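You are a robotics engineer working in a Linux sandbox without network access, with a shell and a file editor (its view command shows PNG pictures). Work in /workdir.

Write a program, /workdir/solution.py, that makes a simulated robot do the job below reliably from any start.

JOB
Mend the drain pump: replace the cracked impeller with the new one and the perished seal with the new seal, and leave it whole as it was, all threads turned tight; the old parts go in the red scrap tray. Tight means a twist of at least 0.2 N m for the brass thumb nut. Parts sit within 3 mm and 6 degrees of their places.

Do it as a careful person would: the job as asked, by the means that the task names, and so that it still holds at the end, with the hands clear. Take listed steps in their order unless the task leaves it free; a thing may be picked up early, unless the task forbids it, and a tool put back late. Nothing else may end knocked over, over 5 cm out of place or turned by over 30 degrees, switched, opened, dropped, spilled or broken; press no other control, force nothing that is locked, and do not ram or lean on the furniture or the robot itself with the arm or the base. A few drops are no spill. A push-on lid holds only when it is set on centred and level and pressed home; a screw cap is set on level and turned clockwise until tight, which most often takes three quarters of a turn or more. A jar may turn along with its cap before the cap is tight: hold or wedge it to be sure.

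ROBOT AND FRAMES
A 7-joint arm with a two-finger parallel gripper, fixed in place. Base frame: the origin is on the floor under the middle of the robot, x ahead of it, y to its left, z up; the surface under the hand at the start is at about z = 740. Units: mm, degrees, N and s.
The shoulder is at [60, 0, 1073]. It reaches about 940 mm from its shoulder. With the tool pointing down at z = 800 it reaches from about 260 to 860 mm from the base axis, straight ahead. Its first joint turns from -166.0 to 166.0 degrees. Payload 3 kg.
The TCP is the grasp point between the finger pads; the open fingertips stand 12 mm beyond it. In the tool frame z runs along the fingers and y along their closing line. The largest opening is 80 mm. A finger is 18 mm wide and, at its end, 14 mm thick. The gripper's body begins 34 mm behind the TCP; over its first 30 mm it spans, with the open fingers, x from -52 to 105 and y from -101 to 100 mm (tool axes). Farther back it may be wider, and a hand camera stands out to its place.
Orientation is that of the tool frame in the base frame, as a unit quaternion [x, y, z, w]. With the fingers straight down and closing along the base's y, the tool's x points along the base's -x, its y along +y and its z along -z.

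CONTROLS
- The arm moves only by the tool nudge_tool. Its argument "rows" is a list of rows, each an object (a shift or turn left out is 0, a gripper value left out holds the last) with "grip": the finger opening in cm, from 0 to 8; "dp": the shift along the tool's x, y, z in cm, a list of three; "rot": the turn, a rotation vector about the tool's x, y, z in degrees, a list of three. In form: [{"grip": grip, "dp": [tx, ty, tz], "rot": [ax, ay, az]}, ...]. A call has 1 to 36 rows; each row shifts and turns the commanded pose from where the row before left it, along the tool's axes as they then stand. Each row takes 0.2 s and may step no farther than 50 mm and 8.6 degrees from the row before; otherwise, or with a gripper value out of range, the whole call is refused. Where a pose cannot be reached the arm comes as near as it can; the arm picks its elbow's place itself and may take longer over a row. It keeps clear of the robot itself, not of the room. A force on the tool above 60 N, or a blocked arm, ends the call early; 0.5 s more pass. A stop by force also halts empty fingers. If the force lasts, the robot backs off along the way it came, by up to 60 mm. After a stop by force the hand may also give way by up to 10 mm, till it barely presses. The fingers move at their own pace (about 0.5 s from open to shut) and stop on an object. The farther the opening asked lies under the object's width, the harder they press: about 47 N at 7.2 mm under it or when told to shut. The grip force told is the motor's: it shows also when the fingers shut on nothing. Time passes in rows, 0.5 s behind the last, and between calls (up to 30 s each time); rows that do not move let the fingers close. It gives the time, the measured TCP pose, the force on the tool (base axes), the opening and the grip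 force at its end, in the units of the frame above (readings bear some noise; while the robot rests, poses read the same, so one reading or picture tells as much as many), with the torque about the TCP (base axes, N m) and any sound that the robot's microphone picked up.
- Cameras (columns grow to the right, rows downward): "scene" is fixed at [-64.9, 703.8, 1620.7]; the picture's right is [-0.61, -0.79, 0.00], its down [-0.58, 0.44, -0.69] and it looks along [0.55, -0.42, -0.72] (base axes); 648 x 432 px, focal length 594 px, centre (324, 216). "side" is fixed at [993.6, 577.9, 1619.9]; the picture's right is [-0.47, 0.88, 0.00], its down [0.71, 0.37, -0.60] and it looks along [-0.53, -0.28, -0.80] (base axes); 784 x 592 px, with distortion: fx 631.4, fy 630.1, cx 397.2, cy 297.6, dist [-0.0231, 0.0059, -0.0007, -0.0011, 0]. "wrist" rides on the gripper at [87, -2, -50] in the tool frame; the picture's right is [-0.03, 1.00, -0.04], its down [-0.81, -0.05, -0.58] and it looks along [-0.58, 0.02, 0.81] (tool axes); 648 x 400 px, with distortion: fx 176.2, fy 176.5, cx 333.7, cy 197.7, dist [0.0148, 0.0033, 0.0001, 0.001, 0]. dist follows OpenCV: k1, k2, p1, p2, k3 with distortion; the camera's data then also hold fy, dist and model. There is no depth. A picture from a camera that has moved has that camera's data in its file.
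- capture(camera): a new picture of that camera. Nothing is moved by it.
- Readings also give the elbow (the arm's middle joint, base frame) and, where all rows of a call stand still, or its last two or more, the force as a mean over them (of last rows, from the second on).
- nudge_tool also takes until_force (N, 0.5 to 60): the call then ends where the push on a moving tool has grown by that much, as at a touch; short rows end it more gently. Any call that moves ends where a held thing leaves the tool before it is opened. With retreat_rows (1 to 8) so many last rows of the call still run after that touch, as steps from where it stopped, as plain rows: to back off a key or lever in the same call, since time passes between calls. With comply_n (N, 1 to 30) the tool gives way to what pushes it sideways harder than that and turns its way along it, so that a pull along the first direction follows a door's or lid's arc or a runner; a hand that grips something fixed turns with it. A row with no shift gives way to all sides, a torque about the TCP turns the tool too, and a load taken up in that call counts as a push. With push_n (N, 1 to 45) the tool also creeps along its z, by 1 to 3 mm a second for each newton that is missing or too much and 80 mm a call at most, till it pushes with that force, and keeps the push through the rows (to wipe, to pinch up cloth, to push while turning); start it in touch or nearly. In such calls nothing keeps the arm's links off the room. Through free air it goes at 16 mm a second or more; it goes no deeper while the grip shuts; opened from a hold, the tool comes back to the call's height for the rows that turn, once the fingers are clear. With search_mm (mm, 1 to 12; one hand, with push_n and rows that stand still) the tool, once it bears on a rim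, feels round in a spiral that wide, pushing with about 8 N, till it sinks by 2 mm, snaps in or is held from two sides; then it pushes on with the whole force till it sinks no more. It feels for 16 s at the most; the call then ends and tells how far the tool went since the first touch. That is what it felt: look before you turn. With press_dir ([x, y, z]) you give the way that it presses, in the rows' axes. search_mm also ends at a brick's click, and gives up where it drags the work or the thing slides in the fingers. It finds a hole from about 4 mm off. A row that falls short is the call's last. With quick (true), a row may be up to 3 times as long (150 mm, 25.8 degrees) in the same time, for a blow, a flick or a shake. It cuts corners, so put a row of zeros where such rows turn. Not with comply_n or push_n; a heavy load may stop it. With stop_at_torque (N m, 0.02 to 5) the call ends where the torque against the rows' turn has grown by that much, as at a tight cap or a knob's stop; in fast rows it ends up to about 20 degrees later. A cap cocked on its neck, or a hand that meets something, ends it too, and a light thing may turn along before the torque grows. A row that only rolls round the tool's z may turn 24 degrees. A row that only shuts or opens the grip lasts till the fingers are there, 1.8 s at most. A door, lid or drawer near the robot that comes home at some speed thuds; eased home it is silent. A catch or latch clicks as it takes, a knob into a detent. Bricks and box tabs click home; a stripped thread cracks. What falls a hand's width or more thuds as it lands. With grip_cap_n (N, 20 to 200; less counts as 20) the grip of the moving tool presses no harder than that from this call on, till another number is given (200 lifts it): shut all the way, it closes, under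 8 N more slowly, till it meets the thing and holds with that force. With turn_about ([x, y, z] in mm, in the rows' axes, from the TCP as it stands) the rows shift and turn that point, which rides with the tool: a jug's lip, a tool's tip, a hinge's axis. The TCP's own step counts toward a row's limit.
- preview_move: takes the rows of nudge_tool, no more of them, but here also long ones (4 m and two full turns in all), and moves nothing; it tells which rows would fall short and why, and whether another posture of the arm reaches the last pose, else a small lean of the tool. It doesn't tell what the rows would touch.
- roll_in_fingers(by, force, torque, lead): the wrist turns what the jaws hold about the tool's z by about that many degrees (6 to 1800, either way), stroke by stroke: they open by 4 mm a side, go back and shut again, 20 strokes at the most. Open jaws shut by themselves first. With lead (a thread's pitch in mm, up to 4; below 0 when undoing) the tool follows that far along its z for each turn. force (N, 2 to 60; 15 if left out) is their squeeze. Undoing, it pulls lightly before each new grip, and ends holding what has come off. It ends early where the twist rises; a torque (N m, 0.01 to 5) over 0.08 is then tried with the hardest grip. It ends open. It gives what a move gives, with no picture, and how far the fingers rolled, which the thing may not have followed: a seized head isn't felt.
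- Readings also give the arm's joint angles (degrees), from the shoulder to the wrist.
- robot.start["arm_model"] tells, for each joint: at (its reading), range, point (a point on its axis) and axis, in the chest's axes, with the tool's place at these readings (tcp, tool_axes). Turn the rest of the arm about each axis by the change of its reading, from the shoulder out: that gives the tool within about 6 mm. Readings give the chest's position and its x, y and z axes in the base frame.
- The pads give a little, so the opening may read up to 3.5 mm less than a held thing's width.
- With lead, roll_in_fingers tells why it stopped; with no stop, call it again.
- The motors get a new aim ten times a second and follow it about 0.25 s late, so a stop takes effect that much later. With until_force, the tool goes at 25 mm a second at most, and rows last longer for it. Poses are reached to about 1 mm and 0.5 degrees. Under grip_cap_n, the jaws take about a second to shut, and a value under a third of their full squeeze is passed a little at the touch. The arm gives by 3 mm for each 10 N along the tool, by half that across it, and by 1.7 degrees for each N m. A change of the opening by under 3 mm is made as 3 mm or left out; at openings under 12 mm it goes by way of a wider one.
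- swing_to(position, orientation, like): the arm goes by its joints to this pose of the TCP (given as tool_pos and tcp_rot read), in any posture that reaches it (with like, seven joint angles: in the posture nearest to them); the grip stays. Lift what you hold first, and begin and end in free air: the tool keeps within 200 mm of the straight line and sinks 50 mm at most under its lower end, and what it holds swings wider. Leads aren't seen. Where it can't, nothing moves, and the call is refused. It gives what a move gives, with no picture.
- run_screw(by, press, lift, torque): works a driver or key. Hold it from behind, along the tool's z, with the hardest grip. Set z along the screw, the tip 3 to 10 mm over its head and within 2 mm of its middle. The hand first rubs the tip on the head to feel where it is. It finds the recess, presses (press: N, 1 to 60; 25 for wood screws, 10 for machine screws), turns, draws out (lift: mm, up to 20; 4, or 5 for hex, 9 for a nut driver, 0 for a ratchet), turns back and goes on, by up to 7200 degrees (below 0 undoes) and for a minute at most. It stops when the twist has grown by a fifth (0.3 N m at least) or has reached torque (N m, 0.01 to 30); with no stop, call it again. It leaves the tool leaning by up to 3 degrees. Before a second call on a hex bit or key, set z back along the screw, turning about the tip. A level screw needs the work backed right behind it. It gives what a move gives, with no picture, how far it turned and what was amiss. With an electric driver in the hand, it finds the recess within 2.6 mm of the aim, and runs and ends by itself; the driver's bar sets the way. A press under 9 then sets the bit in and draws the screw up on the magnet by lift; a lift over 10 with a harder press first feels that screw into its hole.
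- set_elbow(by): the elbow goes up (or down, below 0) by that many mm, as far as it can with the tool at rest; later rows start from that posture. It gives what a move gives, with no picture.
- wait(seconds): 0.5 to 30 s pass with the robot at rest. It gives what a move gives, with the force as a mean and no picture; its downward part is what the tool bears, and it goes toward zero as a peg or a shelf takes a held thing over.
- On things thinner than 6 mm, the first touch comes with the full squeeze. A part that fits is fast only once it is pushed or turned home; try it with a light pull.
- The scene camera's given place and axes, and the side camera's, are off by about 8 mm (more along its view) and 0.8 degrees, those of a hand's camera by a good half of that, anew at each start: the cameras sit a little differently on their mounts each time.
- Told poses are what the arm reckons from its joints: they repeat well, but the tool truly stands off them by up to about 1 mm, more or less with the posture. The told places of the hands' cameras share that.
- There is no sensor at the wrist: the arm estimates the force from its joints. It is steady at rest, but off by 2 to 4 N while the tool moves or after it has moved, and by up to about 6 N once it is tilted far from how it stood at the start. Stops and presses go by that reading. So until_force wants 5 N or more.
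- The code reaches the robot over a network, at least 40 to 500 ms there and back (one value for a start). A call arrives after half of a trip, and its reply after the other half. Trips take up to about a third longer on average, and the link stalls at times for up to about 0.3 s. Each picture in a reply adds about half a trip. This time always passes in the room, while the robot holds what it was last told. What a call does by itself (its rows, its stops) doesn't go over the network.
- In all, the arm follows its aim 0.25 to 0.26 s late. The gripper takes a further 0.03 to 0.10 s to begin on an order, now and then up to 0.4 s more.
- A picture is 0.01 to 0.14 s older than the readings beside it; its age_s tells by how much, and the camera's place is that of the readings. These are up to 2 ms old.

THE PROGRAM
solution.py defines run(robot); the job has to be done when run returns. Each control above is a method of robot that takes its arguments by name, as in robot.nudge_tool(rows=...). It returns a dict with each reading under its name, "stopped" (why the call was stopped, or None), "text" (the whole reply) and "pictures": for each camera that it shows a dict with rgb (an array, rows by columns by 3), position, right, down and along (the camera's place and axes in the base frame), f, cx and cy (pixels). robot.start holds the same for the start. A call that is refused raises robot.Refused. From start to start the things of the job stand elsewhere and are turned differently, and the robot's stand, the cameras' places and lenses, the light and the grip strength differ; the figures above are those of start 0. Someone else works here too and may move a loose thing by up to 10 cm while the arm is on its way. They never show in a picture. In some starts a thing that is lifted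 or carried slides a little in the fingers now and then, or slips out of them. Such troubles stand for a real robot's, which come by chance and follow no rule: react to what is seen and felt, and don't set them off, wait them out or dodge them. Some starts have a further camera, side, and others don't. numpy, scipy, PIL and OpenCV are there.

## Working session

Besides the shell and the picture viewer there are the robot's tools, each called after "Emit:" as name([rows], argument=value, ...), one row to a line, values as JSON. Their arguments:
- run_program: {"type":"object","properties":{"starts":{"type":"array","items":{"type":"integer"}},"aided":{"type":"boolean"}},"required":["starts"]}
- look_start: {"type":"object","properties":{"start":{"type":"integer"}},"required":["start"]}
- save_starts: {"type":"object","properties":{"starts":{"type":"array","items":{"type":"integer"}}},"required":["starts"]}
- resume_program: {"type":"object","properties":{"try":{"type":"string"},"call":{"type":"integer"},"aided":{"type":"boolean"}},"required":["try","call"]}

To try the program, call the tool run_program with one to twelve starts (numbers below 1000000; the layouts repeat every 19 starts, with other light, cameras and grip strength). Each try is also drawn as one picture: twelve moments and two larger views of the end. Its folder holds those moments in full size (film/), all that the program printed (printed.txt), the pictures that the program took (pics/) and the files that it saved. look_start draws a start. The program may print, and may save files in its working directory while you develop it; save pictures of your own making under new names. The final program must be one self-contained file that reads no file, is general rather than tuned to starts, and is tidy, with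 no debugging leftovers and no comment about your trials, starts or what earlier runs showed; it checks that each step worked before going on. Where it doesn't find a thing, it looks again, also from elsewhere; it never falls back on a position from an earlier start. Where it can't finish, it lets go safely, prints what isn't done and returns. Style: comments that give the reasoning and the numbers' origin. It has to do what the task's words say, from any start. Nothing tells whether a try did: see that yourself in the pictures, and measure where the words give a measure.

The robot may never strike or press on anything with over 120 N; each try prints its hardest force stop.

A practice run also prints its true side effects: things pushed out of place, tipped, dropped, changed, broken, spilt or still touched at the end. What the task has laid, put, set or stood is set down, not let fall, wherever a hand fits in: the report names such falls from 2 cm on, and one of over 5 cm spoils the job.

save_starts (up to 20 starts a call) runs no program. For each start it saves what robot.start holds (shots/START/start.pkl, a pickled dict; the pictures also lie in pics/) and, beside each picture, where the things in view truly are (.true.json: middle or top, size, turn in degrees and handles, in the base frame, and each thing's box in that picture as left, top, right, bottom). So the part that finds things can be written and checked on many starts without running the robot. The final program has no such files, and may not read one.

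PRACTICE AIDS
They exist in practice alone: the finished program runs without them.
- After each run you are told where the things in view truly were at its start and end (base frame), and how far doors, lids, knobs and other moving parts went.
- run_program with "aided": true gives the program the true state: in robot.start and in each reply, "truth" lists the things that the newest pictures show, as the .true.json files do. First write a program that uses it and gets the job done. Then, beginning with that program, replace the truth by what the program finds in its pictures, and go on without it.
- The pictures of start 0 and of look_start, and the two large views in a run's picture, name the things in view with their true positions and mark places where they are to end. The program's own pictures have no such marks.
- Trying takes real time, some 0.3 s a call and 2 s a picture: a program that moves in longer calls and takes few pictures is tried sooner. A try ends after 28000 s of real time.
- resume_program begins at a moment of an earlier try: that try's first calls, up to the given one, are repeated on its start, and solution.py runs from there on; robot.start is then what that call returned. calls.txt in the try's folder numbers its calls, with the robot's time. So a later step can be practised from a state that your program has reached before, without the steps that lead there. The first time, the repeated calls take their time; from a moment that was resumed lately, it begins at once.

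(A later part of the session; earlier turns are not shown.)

```bash
cd /workdir && sed -n 201,420p src/60_hand.py
```

```text
        places = [self.pump, self.tray.middle] + [part.pose for part in self.lying()]
        bench = self.bench = Bench(views, places, self.table, self.pump_shape, self.pump)
        x, y, size = bench.plan.x, bench.plan.y, self.pump[SIZE]
        for patch, _, top in self.stands():
            bench.name(inside(patch, x, y, 3), inside(patch, x, y, 22), top)
        # Ears, nuts, coils and outlet all stay within 76 mm of the pump's axis.
        bench.name(bench.plan.distance(self.pump) < 76 * size, bench.plan.distance(self.pump) < 120, SPOUT_TOP * size)
        for part in self.lying():
            near = bench.plan.distance(part.pose) < part.radius + 18
            bench.name(near, near, 0)
        bench.drop_specks()

    def bare_room(self, but=None):
        """For each cell of the bench, how far it is to anything but bare table."""
        bare = self.bench.plan.step * ndimage.distance_transform_edt(self.bench.bare & self.bench.top)
        return np.minimum(bare, self.bench.room(1, self.lying(but)))

    def find_stray(self, part, views):
        """The place with the most edges on what was bare table, for a part that doesn't lie as it should."""
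        points = self.bench.plan.points(self.table)
        edges = sum(sample(blur(np.maximum(view.slope - 3 * view.grain, 0) * view.clear, 5), view.project(points + 12 * UP))
                    for view in views)
        edges *= (self.bare_room(part) > 30) & (self.bench.room(LOW) > 80) & (self.bench.plan.distance(part.pose) < 200)
        return pose_of(points[np.unravel_index(edges.argmax(), edges.shape)], 0, self.pump[SIZE])

    def guesses(self, part):
        """Where a part may lie: as last known, then wherever views from more and more sides show something like it."""
        last, views, tried = part.pose, [], []
        if last[2] > self.table + 40 or apart(last, self.pump) > 100:
            yield last
        for side, spread, margin in ((90, 90, 200), (0, 150, 300), (90, 280, 500)):
            views += [self.look_from_above(last[:3] + way * spread * heading(bearing(last) + side)) for way in (1, -1)]
            levels = [(Plan([last], margin, 2), self.table + 4)] * 2
            if apart(last, self.pump) < 100:
                levels[:0] = [(Plan([self.pump], 70, 2), self.on_pump(0, part.seat + up)[2]) for up in (4, 18)]
            for plan, z in levels:
                pose = self.find_part(part, views, plan, z, tried)
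                if pose is not None:
                    pose[YAW] = last[YAW] + wrap(pose[YAW] - last[YAW], part.shape.period or 360)
                    tried.append(pose)
                    yield pose
            if part.shape in TUMBLES:
                yield self.find_stray(part, views)

    def spot(self, part, pose, views):
        """The part's pose by views from close by, if it lies about there; else None."""
        poses, doubt = [pose], FALLEN
        if pose[2] < self.table + 40:
            middle = placed(12 * UP, pose)
            floor = self.table + max([0] + [floor for patch, floor, _ in self.stands() if inside(patch, *middle[:2], 0)])
            if part.ring:               # it may lie across a rail
                doubt = STANDING + (0, 0, 2, 0, 0, 0, 0)
            else:                       # what it stands on is known better than seen
                poses, doubt = [pose_of(at(middle, floor), pose[YAW], pose[SIZE])], STANDING
        fits = [part.shape.fit(views, poses[0], doubt, slide=10)]
        if doubt is STANDING and part.shape.likeness(views, fits[0]) < 1.5 * part.least:
            fits += [part.shape.fit(views, p, (6, 6, 0, 8, 12, 12, 0), slide=14) for p in part.tumbled_poses(poses[0])]
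        scores = [part.shape.likeness(views, fit) - 0.03 * is_tumbled(fit) for fit in fits]
        return fits[np.argmax(scores)] if max(scores) > part.least else None

    def seek(self, part):
        """Finds a loose part, and leaves the open hand over it, turned for the grip."""
        arm = self.arm
        for pose in self.guesses(part):
            views = []
            while pose is not None:
                grip, line = part.grip_place(pose, arm.yaw), self.grip_line(part, pose)
                ready = apart(grip, arm.aim) < 12 + part.side and (line is None or abs(wrap(line - arm.yaw, 180)) < 8)
                if len(views) > 2 or (ready and len(views) > is_tumbled(pose)):
                    part.pose = pose
                    return
                over = at(pose if part.side else grip, grip[2] + 38)
                try:
                    self.travel(over, self.best_yaw(grip, line, part=part))
                except Blocked:
                    break
                arm.jaws(max(part.open, 50))
                views.append(self.look())
                pose = self.spot(part, pose, views)
        raise Failed(f"the {part.name} can't be found or reached")

    # --- holding

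    def jaws_on(self, part):
        return max(part.width - 4.5, part.shut + 1) < self.arm.opening < part.width + (2 if part.ring else 4)

    def take_hold(self, part, pose):
        """Shuts the fingers on the part standing at that pose; tells whether they met it."""
        arm = self.arm
        arm.jaws(part.shut)
        if not part.soft and not self.jaws_on(part):
            return False
        foot = (pose[:3] - arm.tcp) @ arm.axes
        foot[1] = -part.side            # the jaws centre what they close on
        part.top_ahead = axes_of(pose)[:, 2] @ heading(arm.yaw) > 0.3
        self.held, part.pose, part.in_hand = part, None, (foot, pose[YAW] - arm.yaw)
        return True

    def held_pose(self):
        foot, yaw = self.held.in_hand
        pose = pose_of(self.arm.tcp + self.arm.axes @ foot, self.arm.yaw + yaw, self.pump[SIZE])
        pose[TILT] = self.arm.lean * heading(bearing(self.arm.tcp) - 90)[:2]
        return pose

    def see_held(self, view):
        """The held part's pose in that view, and how well it shows."""
        shape = self.held.shape
        pose = shape.fit([view], self.held_pose(), (2, 2, 3, 3, 3, 3, 0), slide=8)
        return pose, shape.likeness([view], pose)

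    def check_hold(self):
        """A part that has slipped out is taken to have fallen straight down."""
        part = self.held
        if part and (self.see_held(self.look())[1] < 0.14 if part.soft else self.arm.opening < part.shut + 1):
            pose, seat = self.held_pose(), self.seat_of(part)
            place = seat[:3] + 6 * UP if apart(pose, seat) < 15 else at(pose, self.table)
            part.pose, self.held = pose_of(place, pose[YAW], pose[SIZE]), None
            raise Lost(f"the {part.name} slipped from the fingers")

    def let_go(self):
        self.arm.jaws(self.held.open)
        self.held = None

    def grip_line(self, part, pose):
        """The line that the camera must look along for a grip on the part at that pose, if any."""
        if is_tumbled(pose):            # across its axis
            return angle_of(pose[TILT]) + 90 if axes_of(pose)[2, 2] > -0.9 else None
        if part.shape is COVER:         # both ears in view
            return pose[YAW] + 90
        if pose[2] > self.table + 40:   # fingers beside the studs and the spout
            return self.pump[YAW]
        if part.ring and self.board and inside(self.board, *pose[:2], 0):       # fingers beside the rails
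            return self.board.yaw
        return None

    def pick_up(self, part):
        """Takes the part that was just spotted under the hand, unless a finger comes down on it or the jaws miss it."""
        arm, pose = self.arm, part.pose
        grip = part.grip_place(pose, arm.yaw)
        above = at(grip, max(arm.aim[2] - 10, grip[2] + 25))
        arm.jaws(part.open)
        self.settle(above, tool_axes(above, arm.yaw), 0.5)
        if self.feel_down(grip[2], expected=grip[2] + 3):
            if arm.tcp[2] > grip[2] + 0.5 * part.depth:
                return
            self.rise(1.2)
        if self.take_hold(part, pose):
            self.rise(25, step=6)
            self.check_hold()
        else:
            arm.jaws(part.open)

    def set_down(self, place, yaw):
        """Stands the held part on the surface at that place, by touch."""
        part = self.held
        grip = place - tool_axes(place, yaw) @ part.in_hand[0]
        self.travel(grip + 45 * UP, yaw)
        self.check_hold()
        self.glide(grip + 18 * UP, yaw, self.lean_at(grip + 18 * UP), step=12)
        if not self.feel_down(grip[2] - 10, expected=grip[2] + 1):
            raise Failed(f"there is nothing to stand the {part.name} on")
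        part.pose = pose_of(at(self.held_pose(), place[2]), self.held_pose()[YAW], self.pump[SIZE])
        part.yaw = yaw
        self.let_go()
        self.rise(38, step=15)

    def lean_at(self, place):
        return np.degrees(np.arccos(-tool_axes(place, 0)[2, 2]))

    def free_place(self, part, to_lean=False):
        """Bare table near the hand, with room for the part, the hand and the forearm, or even to lean in."""
        bench, plan = self.bench, self.bench.plan
        reach, tall = plan.distance(SHOULDER), bench.room(LOW)

        def short(room, wanted):
            return np.maximum(wanted - room, 0)

        def farther(room, by):
            spokes = (plan.points(0)[..., :2] - SHOULDER) / np.maximum(reach, 1)[..., None]
            return plan.read(room, plan.points(0)[..., :2] + by * spokes)

        cost = (plan.distance(self.arm.aim) + plan.distance(self.pump) + 30 * short(self.bare_room(), part.radius + 35)
                + 30 * short(bench.room(45), 130) + 8 * short(tall, 200) + 3 * short(farther(tall, -230), 130)
                + 30 * short(reach, 380) + 30 * short(590 if to_lean else 760, reach))
        if to_lean:     # the camera comes down 110 mm nearer the robot, then the hand leans out as far beyond
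            cost += 30 * (short(farther(self.bare_room(), -100), 50) + short(farther(self.bare_room(), 60), 90)
                          + short(farther(bench.room(100), 140), 130))
        return plan.points(self.table)[np.unravel_index(cost.argmin(), cost.shape)]

    def park(self):
        place = self.free_place(self.held)
        self.set_down(place, self.best_yaw(place + self.held.grip * UP))

    def stand_up(self):
        """Turns the held, tumbled part towards upright by as far as the hand can lean; it falls the rest by itself.

        Close over the table, the camera's side can lean down by 22 degrees and the other side by 48.
        """
        arm, part = self.arm, self.held
        leans = (-48, 22) if part.top_ahead else (22, -48)
        place = self.free_place(part, to_lean=True)
        yaw, low = bearing(place), self.table + 17      # the fingertips' corners reach 15 mm from the TCP
        self.travel(at(place, low + 30), yaw)
        self.feel_down(self.table + TIP, expected=low + 6)
        for lean in leans:
            if lean == leans[0]:
                self.let_go()
            self.glide(at(arm.aim, low + 25), lean=arm.lean)
            self.glide(at(place - 7 * tool_axes(place, yaw, lean)[:, 2], low + 25), yaw, lean)
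            self.feel_down(low)
            arm.jaws(part.shut if lean == leans[0] else part.open)
        part.pose = pose_of(place, 0, self.pump[SIZE])
        self.glide(at(arm.aim, low + 40), lean=arm.lean)
        self.glide(arm.aim)
```

```bash
cd /workdir && cat src/70_job.py
```

```text
# ---------------------------------------------------------------------------------------------
# The job
# ---------------------------------------------------------------------------------------------

class Mender(Worker):

    # --- taking stock

    def lookouts(self):
        """Places to look at from above: round where the scene camera looks, then farther afield."""
        scene = self.robot.start["pictures"]["scene"]
        eye, along = np.array(scene["position"]), np.array(scene["along"])
        middle = np.clip(bearing(eye + along * (TABLE_GUESS - eye[2]) / along[2]), -45, 45)
        side = 1 if bearing(self.arm.tcp) > middle else -1
        for reach, way in ((550, 25), (550, 0), (550, -25), (400, -12), (400, 18), (600, 45),
                           (740, 25), (740, 0), (740, -25), (600, -45)):
            yield at(SHOULDER, 0) + reach * heading(middle + side * way)

    def take_stock(self):
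        lookouts = self.lookouts()
        views = [self.look_from_above(next(lookouts)) for _ in range(3)]

        def look_for(name, find):
            while (found := find()) is None:
                place = next(lookouts, None)
                if place is None:
                    raise Failed(f"the {name} can't be found")
                views.append(self.look_from_above(place))
            return found

        views.append(self.look_from_above(look_for("pump", lambda: self.find_pump(views))))
        self.pump = look_for("pump", lambda: self.find_pump(views))
        self.measure_pump(views)
        self.name_parts(self.pump[SIZE])

        def around(step):
            return Plan([view.tcp for view in views], 350, step)

        views.append(self.look_from_above(look_for("tray", lambda: find_tray(views, around(3), self.table, 0.6)).middle))
        self.tray = look_for("tray", lambda: find_tray(views[-1:], around(3), self.table) or find_tray(views, around(3), self.table))
        seal, impeller = self.new_seal, self.new_impeller
        seal.pose = look_for(seal.name, lambda: self.find_part(seal, views, around(2), self.table + RAIL_TOP))
        views.append(self.look_from_above(seal.pose))
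        self.board = find_board(views, seal.pose[:3], self.table)
        self.map_bench(views)
        impeller.pose = look_for(impeller.name, lambda: self.find_part(impeller, views, around(2), self.table + 2))
        views.append(self.look_from_above(impeller.pose))
        self.map_bench(views)

    def measure_pump(self, views):
        """Finds the pump's pose and size, and with them the camera's true mount.

        Rolling the hand over the pump swings the mount's error round, which tells it from the pump's
        place. No roll does that for the height, so the spout's top is touched.
        """
        arm, doubt, way = self.arm, np.array([10, 10, 10, 5, 0, 0, 0.04]), bearing(self.pump)
        self.pump = PUMP.fit(views, self.pump, doubt, slide=10, calibrate=True)
        self.travel(self.on_pump(0, SPOUT_TOP) + 110 * UP - 25 * heading(way), way)
        views = views + [self.look()]
        self.pump = PUMP.fit(views, self.pump, doubt, slide=12, calibrate=True)
        for twist in (-60, 50, 160):
            self.glide(self.on_pump(0, SPOUT_TOP) + 35 * UP, way + twist, step=20)
            views.append(self.look())
        self.pump = PUMP.fit(views, self.pump, doubt, slide=16, calibrate=True)
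        top = self.on_pump(0, SPOUT_TOP) + TIP * UP
        arm.jaws(16)                    # both fingertips over the spout's wall
        self.glide(top + 10 * UP, way)
        if not self.feel_down(top[2] - 10, expected=top[2] + 1):
            raise Failed("the pump isn't where it was seen")
        self.mount[2] -= arm.tcp[2] - top[2]
        self.pump[2] += arm.tcp[2] - top[2]
        for view in views:
            view.clear = view.clear_of_hand()
        for _ in range(2):              # the foot's height hangs on the size, and the size on the height
            self.pump = PUMP.fit(views, self.pump, doubt * (1, 1, 0, 1, 1, 1, 1), calibrate=True)
            self.table = self.pump[2] = arm.tcp[2] - TIP - SPOUT_TOP * self.pump[SIZE]

    def name_parts(self, size):
        # The fingers widen upwards and the spout stands close by, so a nut is held high up.
        self.nuts = [Part("thumb nut", NUT, size, 14.5, 17, 27.8, 9.5, NUT_SEAT, stud) for stud in (-STUD, STUD)]
        self.cover = Part("cover", COVER, size, 69, 40, 32, 22, COVER_SEAT)
        self.old_impeller, self.new_impeller = (Part(name, IMPELLER, size, 21, 35, 13, 14.5, IMPELLER_SEAT)
                                                for name in ("cracked impeller", "new impeller"))
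        # Pinched across, the old seal would jam on its lip: it is taken by its wall, above the 3 mm lip.
        self.old_seal = Part("perished seal", SEAL, size, 29, SEAL_HEIGHT, 4.5, 3.4, SHOULDER_TOP, side=26.4)
        self.new_seal = Part("new seal", BLUE_SEAL, size, 29, SEAL_HEIGHT, 58, 9.0, SHOULDER_TOP)
        self.scraps = [self.old_impeller, self.old_seal]
        self.parts = [*self.nuts, self.cover, *self.scraps, self.new_impeller, self.new_seal]

    # --- over the pump

    def hover(self, part, height, yaw):
        """Brings the hand to where it would hold the part's foot at that height over its seat, and looks."""
        self.travel(self.on_pump(part.stud, height) + part.grip * UP, yaw)
        self.check_hold()
        return self.follow_pump()

    def proud(self, part):
        """Feels with the fingertips how much higher the part's top stands than when it is seated."""
        arm = self.arm
        top = self.seat_of(part)[:3] + (part.height + part.mark + TIP) * UP
        self.glide(top + (12 if part.pose is None else 30) * UP, step=15)       # one that fell may stand high
        arm.jaws((2 * part.radius if part.ring else part.width) - 17)       # each tip, 14 mm thick, over its rim
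        self.feel_down(top[2] - 6, expected=top[2] + 0.5)
        height = arm.tcp[2] - top[2]
        self.rise(6)
        return height

    def wring(self, z, force):
        """Works the held impeller along its shaft to that height, twisting it to and fro.

        The fit may hold harder than the pump weighs; friction spent on the twist lets a light pull
        or push do. The arm is a spring of about 2 N/mm that also bends sideways under load,
        which would cock the impeller, so each stroke gives way to the side.
        """
        arm, rest, yaw = self.arm, self.arm.force, self.arm.yaw
        way, heights = np.sign(z - arm.tcp[2]), []
        for stroke in range(30):
            load = arm.force - rest
            shift = at(np.clip(0.15 * load, -1, 1), np.clip((way * force + load[2]) / 2.5, -5, 5))
            arm.send(arm.rows_to(arm.aim + shift) + arm.rows_rolling(arm.yaw - yaw + 35 * (-1) ** stroke), free=False)
            heights.append(way * arm.tcp[2])
            if heights[-1] > way * z or (stroke > 4 and heights[-1] < heights[-3] + 0.3):
                break
        arm.send(arm.rows_rolling(arm.yaw - yaw) + arm.rows_to(arm.tcp, step=5), free=False)

    def lift_off(self, part, height, aside):
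        """Tries to draw a part, which stands that high over its seat, straight up."""
        arm, pose, yaw = self.arm, self.seat_of(part), self.arm.yaw
        pose[2] += part.mark + height
        grip = part.grip_place(pose, yaw) + aside * heading(yaw + 90)
        arm.jaws(part.open)
        self.settle(at(grip, pose[2] + part.height + TIP + 5), tool_axes(pose, yaw))
        self.feel_down(grip[2])
        if arm.tcp[2] < grip[2] + 1.5 and self.take_hold(part, pose):
            if part.shape is IMPELLER:
                self.wring(grip[2] - height + 17, 9)
            # Under a harder pull the pump, which weighs 20 to 25 N, would come along.
            stop = arm.send(arm.rows_to_height(grip[2] - height + 33, 4), until_force=14)
            self.check_hold()
            if not stop or "left the tool" in stop:
                return
            self.rise(-5, step=3)
            self.held, part.pose = None, pose
        arm.jaws(part.open)

    def take_off(self, part, aside):
        """Tries to take a part off its seat, and tells whether it was felt there at all."""
        seat = self.seat_of(part)
        grip = seat[:3] + part.grip * UP
        if part.shape is NUT:
            yaw = self.stroke(grip)[0]
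        elif part.shape is IMPELLER:
            yaw = self.best_yaw(grip, spare=35)
        else:
            yaw = self.best_yaw(grip, self.grip_line(part, seat))
        self.hover(part, part.seat + 40, yaw)
        height = self.proud(part)
        if not -2.5 < height < (15 if part.shape is IMPELLER else THREAD + 2):
            part.pose = seat
            return False
        if part.pose is None and not part.mark and height < 2:
            part.mark, height = height, 0.0
        if part.shape is NUT:
            self.undo_nut(part, height)
        else:
            self.lift_off(part, height, aside)
        return True

    def is_home(self, part):
        """Whether a loose part lies where it belongs: scrap in the tray, or the new seal on the lip."""
        if part in self.scraps:
            return part.pose[2] < self.table + TRAY_RIM and inside(self.tray, *part.pose[:2], 3 - part.radius)
        return part.soft and np.linalg.norm((part.pose - self.seat_of(part))[:3]) < 5

    def fetch(self, part):
        """Gets the part in hand, from its seat or from wherever it lies, unless it has fallen where it belongs."""
        for aside in (0, -0.8, 0.8, 0, -1.4, 0, 0, 0):  # a finger has but 1 mm of play inside the old seal
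            over_seat = part.pose is None or apart(part.pose, self.seat_of(part)) < 3
            if part.soft or not (over_seat and self.take_off(part, aside * part.ring)):
                self.seek(part)
                if self.is_home(part):
                    return
                tumbled = is_tumbled(part.pose)
                self.pick_up(part)
                if not self.held and tumbled:   # the fingers' line is fixed, so what lies on it must go
                    for other in self.lying(part):
                        if apart(other.pose, part.pose) < other.radius + part.open / 2 + 20:
                            self.bring(other, self.park)
                if self.held and part not in self.scraps and not part.soft:
                    if tumbled:
                        self.stand_up()
                    elif self.arm.lean > 1.5:   # taken at full stretch, with the hand leaning, it sits askew
                        self.park()
            if self.held:
                return
        raise Failed(f"the {part.name} can't be taken")

    def bring(self, part, put):
        """Fetches the part and puts it in place with `put`; after a slip it begins again."""
        for _ in range(6):
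            try:
                self.fetch(part)
                return put()
            except Lost as trouble:
                print(f"Trying again, as {trouble}.")
        raise Failed(f"the {part.name} can't be put in place")

    def line_up(self, entry, yaw):
        """Holds the part over its seat, its foot just above the height `entry`; gives the TCP's height when seated."""
        arm, part = self.arm, self.held
        view = self.hover(part, entry + 14, yaw)
        pose, (seen, likeness) = self.held_pose(), self.see_held(view)
        # The cover's holes show it to 0.3 mm. Smaller parts show less exactly than the grip placed them,
        # most of all along the line of sight, so the picture only counts if they have plainly slid.
        shift, sight = seen[:3] - pose[:3], pose[:3] - view.pose()[0]
        aside = np.linalg.norm(np.cross(shift, sight)) / np.linalg.norm(sight)
        if likeness > 0.2 and (part.shape is COVER or aside > 2 or np.linalg.norm(shift) > 6):
            pose = seen
        seat = self.seat_of(part)
        twist = turn(wrap(seat[YAW] - pose[YAW], 180) * UP * (part.shape is COVER))
        target = seat[:3] + twist @ (arm.tcp - pose[:3])
        self.settle(target + ((entry - part.seat) * seat[SIZE] + 6) * UP, twist @ arm.axes,
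                    0.25 if part.shape is IMPELLER else 0.45)
        return target[2]

    def slip_on(self, entry, yaw, rest, push):
        """Lowers the held part onto its shaft or studs until it is within `rest` of its seat."""
        arm, part = self.arm, self.held
        for search in (3, 5):
            seated = self.line_up(entry, yaw)
            self.feel_down(seated - 4, expected=seated + rest, force=5)
            if arm.tcp[2] > seated + rest:
                arm.send([{}] * 5, free=False, push_n=push, search_mm=search)
                arm.take_aim()
                self.check_hold()
                self.feel_down(seated - 4, expected=seated + rest, force=5)
            if arm.tcp[2] <= seated + rest:
                return seated
            self.rise(30, step=5)
        self.park()                     # stood on the table and taken anew, it sits straight in the fingers again
        raise Lost(f"the {part.name} wouldn't go on")

    # --- the nuts

    def stroke(self, place):
        """The widest range of yaws, a quarter turn at least, in which the hand swings clear of everything."""
        yaws = bearing(place) + np.arange(TWIST[0], TWIST[1] + 1, 6)
        gaps = self.bench.clearances(place, yaws)
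        runs, _ = ndimage.label(gaps >= min(8, ndimage.minimum_filter1d(gaps, 16, mode="constant", cval=-1e3).max()))
        longest = yaws[runs == 1 + np.bincount(runs)[1:].argmax()]
        return longest[0], longest[-1]

    def regrip(self, nut, raised, yaw):
        """Opens, swings round to that yaw high enough to pass the spout, and grips the nut on its stud."""
        arm, self.held = self.arm, None
        pose = self.seat_of(nut)
        pose[2] += raised
        grip = pose[:3] + nut.grip * UP
        self.move(lambda: [jaw_row(nut.width + 7)] + arm.rows_to(grip + 12 * UP) + arm.rows_rolling(arm.yaw - yaw)
                  + arm.rows_to(grip, tool_axes(grip, yaw), 6))
        if not self.take_hold(nut, pose):
            arm.jaws(nut.open)
            nut.pose = pose
            raise Lost("the thumb nut isn't on its stud")

    def undo_nut(self, nut, turns):
        """Unscrews a nut that is already undone by so many turns, and lifts it off."""
        arm = self.arm
        first, last = self.stroke(self.seat_of(nut)[:3] + nut.grip * UP)
        while turns < 2 * THREAD:
            self.regrip(nut, min(turns, THREAD), first)
            arm.send(arm.rows_rolling(first - last, (last - first) / 360 * UP) + [{}], free=False)
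            turns += (arm.yaw - first) / 360
            if turns > THREAD - 1:
                # A light pull: the arm gives while the thread holds, and follows once the nut is free.
                before = arm.tcp[2]
                arm.send(arm.rows_to_height(before + 3.5) + [{}], free=False)
                if arm.tcp[2] > before + 2 and not arm.send(arm.rows_to_height(before + 18, 4), until_force=9):
                    return self.check_hold()
                self.check_hold()
        raise Failed("a thumb nut won't come off")

    def do_up_nut(self):
        arm, nut = self.arm, self.held
        first, last = self.stroke(self.seat_of(nut)[:3] + nut.grip * UP)
        self.slip_on(STUD_TOP, np.clip(arm.yaw, first, last), THREAD + 3, 5)
        raised, stop = THREAD * self.pump[SIZE], None
        while raised > -THREAD:
            self.regrip(nut, max(raised, 0), last)
            # The 0.2 N m wanted, and 0.15 that a reading may be off; less once the pads must be slipping.
            torque = 0.35 if raised > -2 else 0.25
            # A twist felt in a fast stroke only counts if the nut also bears it slowly, with a fresh grip.
            if stop and arm.send(arm.rows_rolling(48, step=4), free=False, stop_at_torque=torque):
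                break
            angle = arm.yaw - first
            rows = arm.rows_rolling(angle, -np.clip(raised, 0, angle / 360) * UP) + [{}]
            stop = arm.send(rows, free=False, stop_at_torque=torque)
            raised -= max(last - arm.yaw, 60) / 360
        self.let_go()
        if self.proud(nut) > 2:
            raise Lost("the thumb nut has jammed short of the cover")
        self.rise(25)
        if raised <= -THREAD:
            self.unsure.append("the fingers slipped on a thumb nut before it was felt to be tight")

    # --- the steps

    def open_pump(self):
        for nut, left in zip(self.nuts, (NUT.shifted(STUD, NUT_SEAT), Shape())):
            self.bring(nut, self.park)
            self.pump_shape = BODY + COVER.shifted(0, COVER_SEAT) + left
        self.bring(self.cover, self.park)
        self.pump_shape = BODY

    def check_tray(self):
        """The tray is loose, so it is looked at again before anything is taken there."""
        views = []
        for shift in (0, 120, -120):
            views.append(self.look_from_above(at(self.tray.middle, 0) + shift * heading(bearing(self.tray.middle) + 90)))
            tray = find_tray(views, Plan([self.tray.middle], 280, 3), self.table)
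            if tray:
                self.tray = tray
                return
        raise Failed("the tray can't be found")

    def scrap(self):
        """The impeller goes into the tray's nearest corner. That leaves its length to the seal and the fingers."""
        tray, part, middle = self.tray, self.held, at(self.tray.middle, self.table + TRAY_FLOOR)
        if not part:
            return
        ways = heading(tray.yaw), heading(tray.yaw + 90)
        along, across = (way * -np.sign(way @ heading(bearing(middle))) for way in ways)
        if part.ring:
            place = middle - 12 * along - (tray.width / 2 - 50) * across
        else:
            place = middle + (tray.length / 2 - 37) * along + (tray.width / 2 - 39) * across
        self.set_down(place, self.best_yaw(place + part.grip * UP, tray.yaw + 90 if part.ring else bearing(place)))
        self.arm.jaws(70)
        if self.spot(part, part.pose, [self.look()]) is None:
            raise Lost(f"the {part.name} doesn't show in the tray")

    def scrap_old_parts(self):
        """The seal comes out while the shaft is bare, as a finger has to go inside it."""
        self.check_tray()
        for part in self.scraps:
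            try:
                self.bring(part, self.scrap)
            except Failed as trouble:
                if part.pose is None or apart(part.pose, self.pump) < 60:
                    raise
                self.unsure.append(str(trouble))        # once off the pump, it doesn't hinder the rest
        self.new_impeller.mark, self.new_seal.mark = self.old_impeller.mark, self.old_seal.mark

    def fit_impeller(self):
        arm, impeller = self.arm, self.held
        # Its vanes stand as the old one's did, if the wrist gets there with room to twist.
        yaw = self.best_yaw(self.on_pump(0, STUD_TOP), self.pump[YAW] - impeller.in_hand[1], 35, IMPELLER.period)
        seated = self.slip_on(SHAFT_TOP, yaw, (SHAFT_TOP - IMPELLER_SEAT) * self.pump[SIZE] - 2, 12)
        for push in (20, 28, 36):
            arm.send(arm.rows_to(arm.aim, tool_axes(arm.aim, yaw)) + [{}], free=False)
            self.wring(seated + 0.3, push)
            self.let_go()
            pose = self.seat_of(impeller)
            pose[2] += (height := self.proud(impeller))
            self.rise(20)
            if abs(height) < 1:
                return
            arm.jaws(impeller.open)
            self.follow_pump()
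            self.settle(at(self.pump, arm.aim[2] - 15), tool_axes(self.pump, yaw))
            if self.feel_down(pose[2] + impeller.grip) or not self.take_hold(impeller, pose):
                impeller.pose = pose
                raise Lost("the new impeller isn't on its shaft")
            seated = arm.tcp[2] - height - 1
        self.let_go()
        raise Failed("the new impeller won't go home")

    def fit_seal(self):
        """Lays the seal on the lip. It has 0.6 mm of play there, so the jaws nudge it to the middle until it drops."""
        arm, seal = self.arm, self.new_seal
        yaw = self.best_yaw(self.on_pump(0, STUD_TOP), self.pump[YAW], 50)
        if self.held:
            self.line_up(STUD_TOP - 10, yaw)
        else:
            arm.jaws(seal.open + 4)
            self.hover(seal, STUD_TOP, yaw)
        z, off = self.seat_of(seal)[2] + seal.mark + TIP + 1.2, 0 * UP
        for _ in range(5):
            self.feel_down(z)
            arm.jaws(seal.open)
            self.held, seal.pose = None, self.seat_of(seal)
            if arm.tcp[2] > z + 3:
                raise Lost("the new seal lies askew")
            seen = []
            for twist in (-45, 45):     # the studs leave no room for fingers on their own line
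                place = at(self.pump[:3] - 0.7 * off / max(np.linalg.norm(off), 1), z)
                self.glide(place, yaw + twist)
                self.settle(place, tool_axes(place, yaw + twist))
                arm.send([jaw_row(seal.width - 0.8), {}, jaw_row(seal.open)])
                view = self.follow_pump()
                pose = BLUE_SEAL.fit([view], self.seat_of(seal), (3, 3, 2, 0, 3, 3, 0), slide=6)
                seen.append((*(pose - self.pump)[:2], BLUE_SEAL.likeness([view], pose)))
            off, likeness = at(np.mean(seen, 0), 0), np.mean(seen, 0)[2]
            self.rise(16)
            if likeness < 0.1:
                raise Lost("the new seal isn't on the pump")
            seal.pose = None
            if self.proud(seal) < 1.3 and np.linalg.norm(off) < 1.3:       # riding on the lip, it stands 3 mm high
                return self.rise(25)
            arm.jaws(seal.open + 4)
        raise Failed("the new seal won't seat")

    def close_pump(self):
        self.bring(self.cover, self.fit_cover)
        self.pump_shape = BODY + COVER.shifted(0, COVER_SEAT)
        for nut in self.nuts:
            self.bring(nut, self.do_up_nut)
            self.pump_shape += NUT.shifted(nut.stud, NUT_SEAT)

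    def fit_cover(self):
        # The same way round as it came off, if the wrist gets there.
        first = bearing(self.pump) + TWIST[0]
        yaw = first + (self.pump[YAW] - self.cover.in_hand[1] - first) % 360
        self.slip_on(STUD_TOP, yaw if yaw < bearing(self.pump) + TWIST[1] else yaw - 180, 1.8, 8)
        self.let_go()
        self.rise(35)

    def stand_clear(self):
        """Puts down what is still held and lifts the hand."""
        try:
            if self.held:
                self.park()
        except Failed:
            self.held = None
        self.arm.jaws(self.arm.opening + 6)
        self.glide(at(self.arm.aim, self.table + HIGH))


def run(robot):
    mender = Mender(robot)
    steps = [("finding the pump, the spares and the tray", mender.take_stock),
             ("taking off the nuts and the cover", mender.open_pump),
             ("scrapping the old impeller and seal", mender.scrap_old_parts),
             ("fitting the new impeller", lambda: mender.bring(mender.new_impeller, mender.fit_impeller)),
             ("fitting the new seal", lambda: mender.bring(mender.new_seal, mender.fit_seal)),
             ("refitting the cover and tightening the nuts", mender.close_pump)]
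    try:
        while steps:
            steps[0][1]()
            del steps[0]
        print("; ".join(["The pump is put together with its new parts"] + mender.unsure) + ".")
    except (Failed, robot.Refused) as trouble:
        print(f"Stopped, as {trouble}. Not done: {'; '.join(name for name, _ in steps)}.")
        mender.arm.take_aim()
    try:
        mender.stand_clear()
    except (Failed, robot.Refused) as trouble:
        print(f"The hand may not be clear, as {trouble}.")
```

```bash
cd /workdir && cat dev/mk.sh dev/lg.sh dev/logger.py dev/x1.py dev/mkres.py dev/sm.py; T=1 dev/lg.sh 35 12 | tail -70 | cut -c1-200
```

```text
#!/bin/bash
# dev build (with logger) by default; "final" builds the clean file
cd /workdir; if [ "$1" = final ]; then cat src/*.py > solution.py; else cat src/*.py dev/logger.py "$@" > solution.py; fi; python3 -c "import solution" && wc -l solution.py
#!/bin/bash
# lg.sh RUN START [from-regex [n]] : compact log
f=/workdir/runs/$(printf %03d $((10#$1)))_start$2/log.txt
sed -e 's/^ *//' $f | awk -v p="${3:-.}" '$0~p{on=1} on' | grep -v -e '^> take_hold' -e '^< take_hold True' -e '^< best_yaw' -e '^> bring' -e '^> take_out' -e '^< feel_down' -e '^> map_bench' | sed -E -e 's/ +/ /g; s/\[ /[/g; s/, /,/g; s/ 0\. 0\. [01]\.[0-9]* *\]/]/; s/ q .*(STOP)/ \1/; s/ q -?[0-9.]+ -?[0-9.]+//' -e "s/\{'until_force': *([0-9]+)[.0]*\}/u\1/" | { [ -z "$T" ] && sed -E 's/ T:[^ ]*//g' || cat; } | head -${4:-40} | cut -c1-${W:-170}


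# ---- dev logger (not part of the final program)
import pickle as _pk, traceback as _tb, functools as _ft
np.set_printoptions(suppress=True,precision=2,linewidth=250,legacy='1.25')
_G=dict(f=None,d=0,n=0,pic=0,t=0,truth=None,w=None)
def _log(*a):
    _G['f'].write(' '*_G['d']+' '.join(str(x) for x in a)+'\n'); _G['f'].flush()
def _fmt(x):
    if isinstance(x,Part): return x.name
    if isinstance(x,View): return 'view'
    if isinstance(x,(tuple,list)): return '('+','.join(_fmt(y) for y in x)+')' if not(len(x) and isinstance(x[0],View)) else f'{len(x)}v'
    if isinstance(x,(float,np.floating)): return f'{x:.2f}'
    if isinstance(x,np.ndarray): return str(x) if x.ndim==1 else 'M'
    if callable(x) or isinstance(x,Plan): return '.'
    return str(x)
def _wrap(cls,name,enter=True):
    f=getattr(cls,name)
    @_ft.wraps(f)
    def g(self,*a,**k):
        if isinstance(self,Worker): _G['w']=self
        if enter: _log('>',name,*map(_fmt,a))
        _G['d']+=1
        try: r=f(self,*a,**k)
        except Exception as e: _G['d']-=1; _log('!',name,repr(e)); raise
        _G['d']-=1
        if name=='likeness': _log('L',_fmt(a[0]),_fmt(a[1]),_fmt(r))
        elif r is not None and not isinstance(r,View): _log('<',name,_fmt(r))
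        if name=='measure_pump': _log('PUMP',self.pump,'mount',self.mount)
        if name=='take_hold' and r: _log('in_hand',_fmt(self.held.in_hand))
        if name in('take_stock','open_pump','scrap_old_parts','fit_impeller','fit_seal','fit_cover','close_pump'): _state(self,name)
        return r
    setattr(cls,name,g)
def _state(w,name):
    b=w.bench
    _pk.dump(dict(call=_G['n'],mount=w.mount,table=w.table,pump=w.pump,tray=tuple(w.tray),board=w.board and tuple(w.board),bench={k:v for k,v in vars(b).items() if k!='plan'},plan=vars(b.plan),poses=[p.pose for p in w.parts],marks=[p.mark for p in w.parts]),open(f'state_{name}.pkl','wb')); _log('STATE',name,'call',_G['n'])
for _n in [n for c in (Worker,Mender) for n,v in vars(c).items() if callable(v) and not n.startswith('_')]:
    if _n not in('move','path','glide','rise','look','on_pump','lying','held_pose','seat_of','lean_at','lookouts','guesses','stands','rows_gliding','bare_room','is_home','grip_line','jaws_on','travel','check_hold','let_go','see_held','name_parts','follow_pump','hover','ground'): _wrap(Mender,_n,_n not in('best_yaw','stroke'))
_wrap(Shape,'likeness',False)
class _Spy:
    def __init__(s,r): s.r=r; s.start=r.start; s.Refused=r.Refused; s.last=r.start
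    def __getattr__(s,name):
        def call(**k):
            r=getattr(s.r,name)(**k); _G['n']+=1
            if name=='capture':
                _G['pic']+=1; w=_G['w']
                _pk.dump(dict(rep=r,last={a:b for a,b in s.last.items() if a!='pictures'},mount=w.mount.copy(),pump=w.pump),open(f"v{_G['pic']:03d}.pkl",'wb'))
                p=s.last['tool_pos']
                _log(f"#{_G['n']} v{_G['pic']:03d}",*[f"T:{t['name'].split()[0][0]}-{t['name'].split()[-1]}{[round(x,1) for x in t['centre'][:2]+t['foot_top_z']]}y{t['yaw']:.0f}t{t.get('tilt')}".replace(' ','') for t in r.get('truth') or [] if 'foot_top_z' in t and 'centre' in t and apart(t['centre'],p)<70 and p[2]<1000])
                if w.held:
                    key=w.held.name.replace('cover','pump cover'); c=[t for t in r.get('truth') or [] if key in t['name'] and apart(t['centre'],p)<45]
                    if c:
                        t=min(c,key=lambda t:apart(t['centre'],p)); e=(np.array(t['centre'])-p)@w.arm.axes+(0,0,w.held.height/2)-w.held.in_hand[0]
                        _log('SLID' if np.linalg.norm(e)>3.2 or t.get('tilt',0)>3 else 'H',w.held.name[:7].replace(' ','-')+str(e.round().astype(int)).replace(' ',',')+f"t{t.get('tilt')}")
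            else:
                s.last=r; o={a:b for a,b in k.items() if a!='rows'}; R=Rotation.from_matrix(Rotation.from_quat(r['tcp_rot']).as_matrix()@np.diag([-1.,1,-1])).as_euler('xyz',degrees=True).round(1)
                _log(f"#{_G['n']} t{r['time']} n{len(k.get('rows',[]))}",o or '',r['tool_pos'],R,'F',r['contact_force'],'Tz',r['torque'][2],'w',r['width'],'g',r['gripper_force'],'q',r['joint angles'][2],r['joint angles'][6],('STOP '+r['stopped'][8:18]+' '+next((b for a,b in (("row's line",'touch'),('torque grew','torque'),('left the tool','LEFT'),('sank and bears','sank')) if a in r['stopped']),r['stopped'][18:120])) if r['stopped'] else '',*[f'{a}={b}' for a,b in r.items() if 'sound' in a or 'heard' in a or 'short' in a])
            return r
        return call
_run=run
def run(robot):
    _G.update(f=open('log.txt','w'),d=0,n=0,pic=0)
    try: _run(_Spy(robot))
    except Exception: _log(_tb.format_exc()); print(_tb.format_exc()[-150:])
def exp(w,robot):
    arm=w.arm; nut=w.nuts[0]; imp=w.new_impeller
    w.fetch(nut); w.stand_up(); say(w,'side','nut')
    w.seek(nut); w.pick_up(nut); nut.top_ahead=not nut.top_ahead; w.stand_up(); say(w,'inv','nut')
    w.fetch(nut); say(w,'got','nut'); w.park()
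    w.fetch(imp); w.stand_up(); say(w,'side','new imp')
    w.seek(imp)
    if not is_tumbled(imp.pose):
        w.pick_up(imp); w.glide(arm.aim,bearing(arm.aim)); w.glide(arm.aim+20*UP,lean=-80); w.let_go(); w.rise(60); say(w,'side','new imp'); imp.pose=pose_of(at(arm.tcp,w.table),0,w.pump[SIZE])
    imp.pose=pose_of(at(imp.pose,w.table)+(50,30,0),0,w.pump[SIZE])
    w.fetch(imp); say(w,'got','new imp')
"""mkres.py RUNDIR STATE EXPFILE: builds solution.py = src + logger + saved state + experiment (def exp(w,robot))"""
import sys,pickle,base64,zlib,glob
d,st,exp=sys.argv[1:4]
blob=base64.b64encode(zlib.compress(open(f'{d}/state_{st}.pkl','rb').read())).decode()
src=''.join(open(f).read() for f in sorted(glob.glob('/workdir/src/*.py'))+['/workdir/dev/logger.py'])
src+=f'''
import base64,zlib
def boot(robot):
    s=_pk.loads(zlib.decompress(base64.b64decode("{blob}"))); w=Mender(robot); _G['w']=w
    w.mount[:]=s['mount']; w.table=s['table']; w.pump=s['pump']; w.tray=Patch(*s['tray']); w.board=s['board'] and Patch(*s['board']); w.name_parts(w.pump[SIZE])
    w.bench=Bench.__new__(Bench); vars(w.bench).update(s['bench']); w.bench.plan=Plan.__new__(Plan); vars(w.bench.plan).update(s['plan'])
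    for p,q,m in zip(w.parts if {int(d.split('/')[-1][:3])}>33 else [w.parts[i] for i in (0,1,2,3,5,4,6)],s['poses'],s.get('marks',[0.]*7)): p.pose=q; p.mark=m
    w.pump_shape=PUMP if "{st}"=="take_stock" else BODY
    return w
def say(w,tag,*names):
    r=w.arm.reply; o=[]
    if names: o=[f"{{t['name'][:9]}}{{[int(x) for x in t['centre'][:2]+t['foot_top_z']]}}t{{t.get('tilt')}}".replace(' ','') for t in w.robot.capture(camera='wrist').get('truth') or [] if any(n in t['name'] for n in names)]
    print(tag,*r['tool_pos'],'F',*[round(x) for x in r['contact_force']],'w',r['width'],'g',round(r['gripper_force']),(r['stopped'] or '')[17:34],*o)
def run(robot):
    _G.update(f=open('log.txt','w'),d=0,n=0,pic=0); robot=_Spy(robot)
    try: exp(boot(robot),robot)
    except Exception: _log(_tb.format_exc()); print(_tb.format_exc()[-150:])
'''+open(exp).read()
open('/workdir/solution.py','w').write(src)
import sys,glob,re
for run in sys.argv[1:]:
  for d in sorted(glob.glob(f'/workdir/runs/{int(run):03d}_start*'),key=lambda x:int(x.split('start')[1])):
    L=[l.strip() for l in open(d+'/log.txt')]; o=[]; cnt=0; lk=[]
    def flush():
        global cnt
        if cnt: o.append(f'r{cnt}'); cnt=0
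    wr=None; stock=False
    for i,l in enumerate(L):
        if l.startswith('STATE take_stock'): stock=True
        if l.startswith('> regrip'): cnt+=1; continue
        e=None
        if l.startswith('> wring'): wr=0
        elif wr is not None:
            if l[0]=='#' and re.search(r' n[345] ',l): wr+=1
            else: o.append(f'w{wr}'); wr=None
        if m:=re.match(r'> (undo_nut|lift_off \w|fit_\w\w|do_up|scrap$)',l): e={'undo_nut':'|U','do_up':'|D','is_tight':'t'}.get(m[1],'|'+m[1].replace('lift_off ','off-'))
        elif m:=re.match(r'< proud (\S+)',l): e=f'p{float(m[1]):.1f}'
        elif 'search_mm' in l: e='S'
        elif 'STOP' in l and 'torque' in l.split('STOP')[1]: e='T'
        elif l.startswith('< is_tight'): t=[float(re.search(r'Tz (\S+)',x)[1]) for x in L[i-8:i] if x[0]=='#'][-4:]; e='/'.join(f'{x-t[0]:.2f}'[1:] for x in t[1:])+l[11]
        elif 'LEFT' in l: e='left'
        elif 'passed its' in l: e='FORCE'
        elif l.startswith('!') and not L[i-1].startswith('!'): e='!'+l.split('(',1)[1][5:34]
        elif l.startswith('> find_part') and stock: e='f'
        elif l.startswith('< spot False'): e='nospot'
        elif l.startswith('< take_hold False'): e='nohold'
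        elif stock and l.startswith('L 1v') and float(l.split()[-1])<.235: e='L'+l.split()[-1]
        elif l.startswith('SLID'): e=l
        if m:=re.search(r'(sound|heard)\S*=(.*)',l):
            if m[2] not in('None','[]',''): e=(e or '')+'<'+m[2][:20]+'>'
        if e: flush(); o.append(e)
    flush(); print(d.split('start')[1]+':',*o)
> fetch thumb nut
> seek thumb nut
#1 t317.5 n24 [392.0,356.4,799.8] [-0.1 0.1 66.9] F [-0.2,0.8,1.5] Tz -0.14 w 46.4 g 0.0 
#2 t318.6 n2 [392.1,356.6,799.9] [-0.2 -0. 66.9] F [-0.4,1.0,1.5] Tz -0.14 w 50.3 g 0.0 
#3 v001 T:b-nut[392.0,355.0,744.0,761.0]y153t0
> spot thumb nut [391.18 355.89 743.89 189.52] 1v
L 1v [391.88 355.94 743.89 189.52] 0.48
L 1v [391.88 355.94 743.89 189.52] 0.48
< spot [391.88 355.94 743.89 189.52]
> pick_up thumb nut
#4 t320.0 n2 [392.0,356.6,799.9] [-0.2 -0. 66.9] F [-0.4,0.9,1.5] Tz -0.13 w 42.3 g 0.0 
> settle [391.88 355.94 789.82] M 0.50
#5 t320.9 n1 [391.1,355.7,789.9] [-0.2 -0. 66.9] F [-0.1,0.8,1.8] Tz -0.21 w 42.3 g 0.0 
#6 t322.2 n3 [392.3,356.6,790.0] [-0.2 -0. 66.9] F [-0.7,0.7,2.0] Tz -0.19 w 42.3 g 0.1 
#7 t323.4 n3 [392.2,356.3,790.1] [-0.2 -0. 66.9] F [-1.0,0.2,1.0] Tz -0.15 w 42.3 g 0.1 
> feel_down 763.56
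#8 t326.3 n11 u6 [391.8,355.9,763.2] [-0.2 -0. 66.9] F [0.2,-1.0,1.0] Tz -0.26 w 42.3 g 0.0 
#9 t327.5 n2 [391.8,355.9,763.6] [-0.2 -0. 66.9] F [0.5,-1.2,0.9] Tz -0.25 w 28.2 g 63.6 
in_hand ([-0.06 -0. 19.71],122.60)
#10 t329.2 n5 [392.0,356.5,788.6] [-0.2 -0. 66.9] F [1.6,0.1,0.9] Tz -0.14 w 28.2 g 63.4 
> stand_up
> free_place thumb nut
< free_place [580.95 -259.06 743.89]
#11 t335.7 n29 [581.2,-259.1,789.4] [-0.2 0.1 -26.2] F [0.4,0.3,-0.1] Tz -0.05 w 28.2 g 64.2 
> feel_down 755.89
#12 t339.1 n14 u6 [581.8,-258.9,763.5] [-0.1 -0. -26.2] F [0.4,0.6,2.1] Tz -0.06 w 28.2 g 64.1 STOP in row 13: touch
#13 t340.4 n2 [581.8,-258.9,763.5] [-0.1 -0. -26.6] F [1.2,0.7,1.0] Tz -0.05 w 42.3 g 0.1 
#14 t341.3 n1 [581.2,-258.8,785.4] [-0.1 -0. -26.6] F [-0.1,-1.4,0.9] Tz -0.11 w 42.3 g 0.1 
#15 t342.5 n3 [578.8,-258.5,786.5] [0. -22. -26.6] F [1.4,0.0,0.6] Tz -0.14 w 42.3 g 0.1 
> feel_down 760.89
#16 t345.4 n11 u6 [579.0,-258.2,760.8] [-0.1 -21.8 -26.4] F [0.1,-0.5,1.1] Tz -0.09 w 42.3 g 0.1 
#17 t346.6 n2 [578.9,-258.1,760.9] [-0.1 -21.8 -26.4] F [0.1,-0.7,1.0] Tz -0.1 w 28.2 g 63.8 
#18 t347.5 n1 [578.7,-257.6,786.6] [-0.1 -21.8 -26.4] F [-0.1,0.5,0.0] Tz -0.16 w 28.2 g 64.3 
#19 t350.0 n9 [585.5,-261.3,786.1] [0.2 47.9 -26.6] F [0.2,0.2,0.4] Tz -0.2 w 28.2 g 64.2 
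> feel_down 760.89
#20 t353.1 n11 u6 [586.3,-261.2,764.2] [-0.1 47.9 -26.8] F [0.2,0.0,1.5] Tz -0.18 w 28.2 g 64.0 STOP in row 11: touch
#21 t354.4 n2 u6 [586.4,-261.3,764.2] [-0.1 47.9 -26.8] F [0.1,0.2,1.8] Tz -0.19 w 28.2 g 63.9 STOP in row 2: touch
#22 t355.7 n2 [586.4,-261.3,764.2] [-0.1 47.9 -26.8] F [0.2,-0.1,1.3] Tz -0.21 w 42.3 g 0.2 
#23 t356.8 n1 [585.8,-261.6,800.9] [-0.1 47.8 -26.7] F [0.7,-1.6,0.9] Tz -0.13 w 42.3 g 0.1 
#24 t359.4 n6 [585.3,-261.6,800.6] [0. 0. -26.3] F [1.2,-0.7,0.8] Tz -0.01 w 42.3 g 0.0 
```

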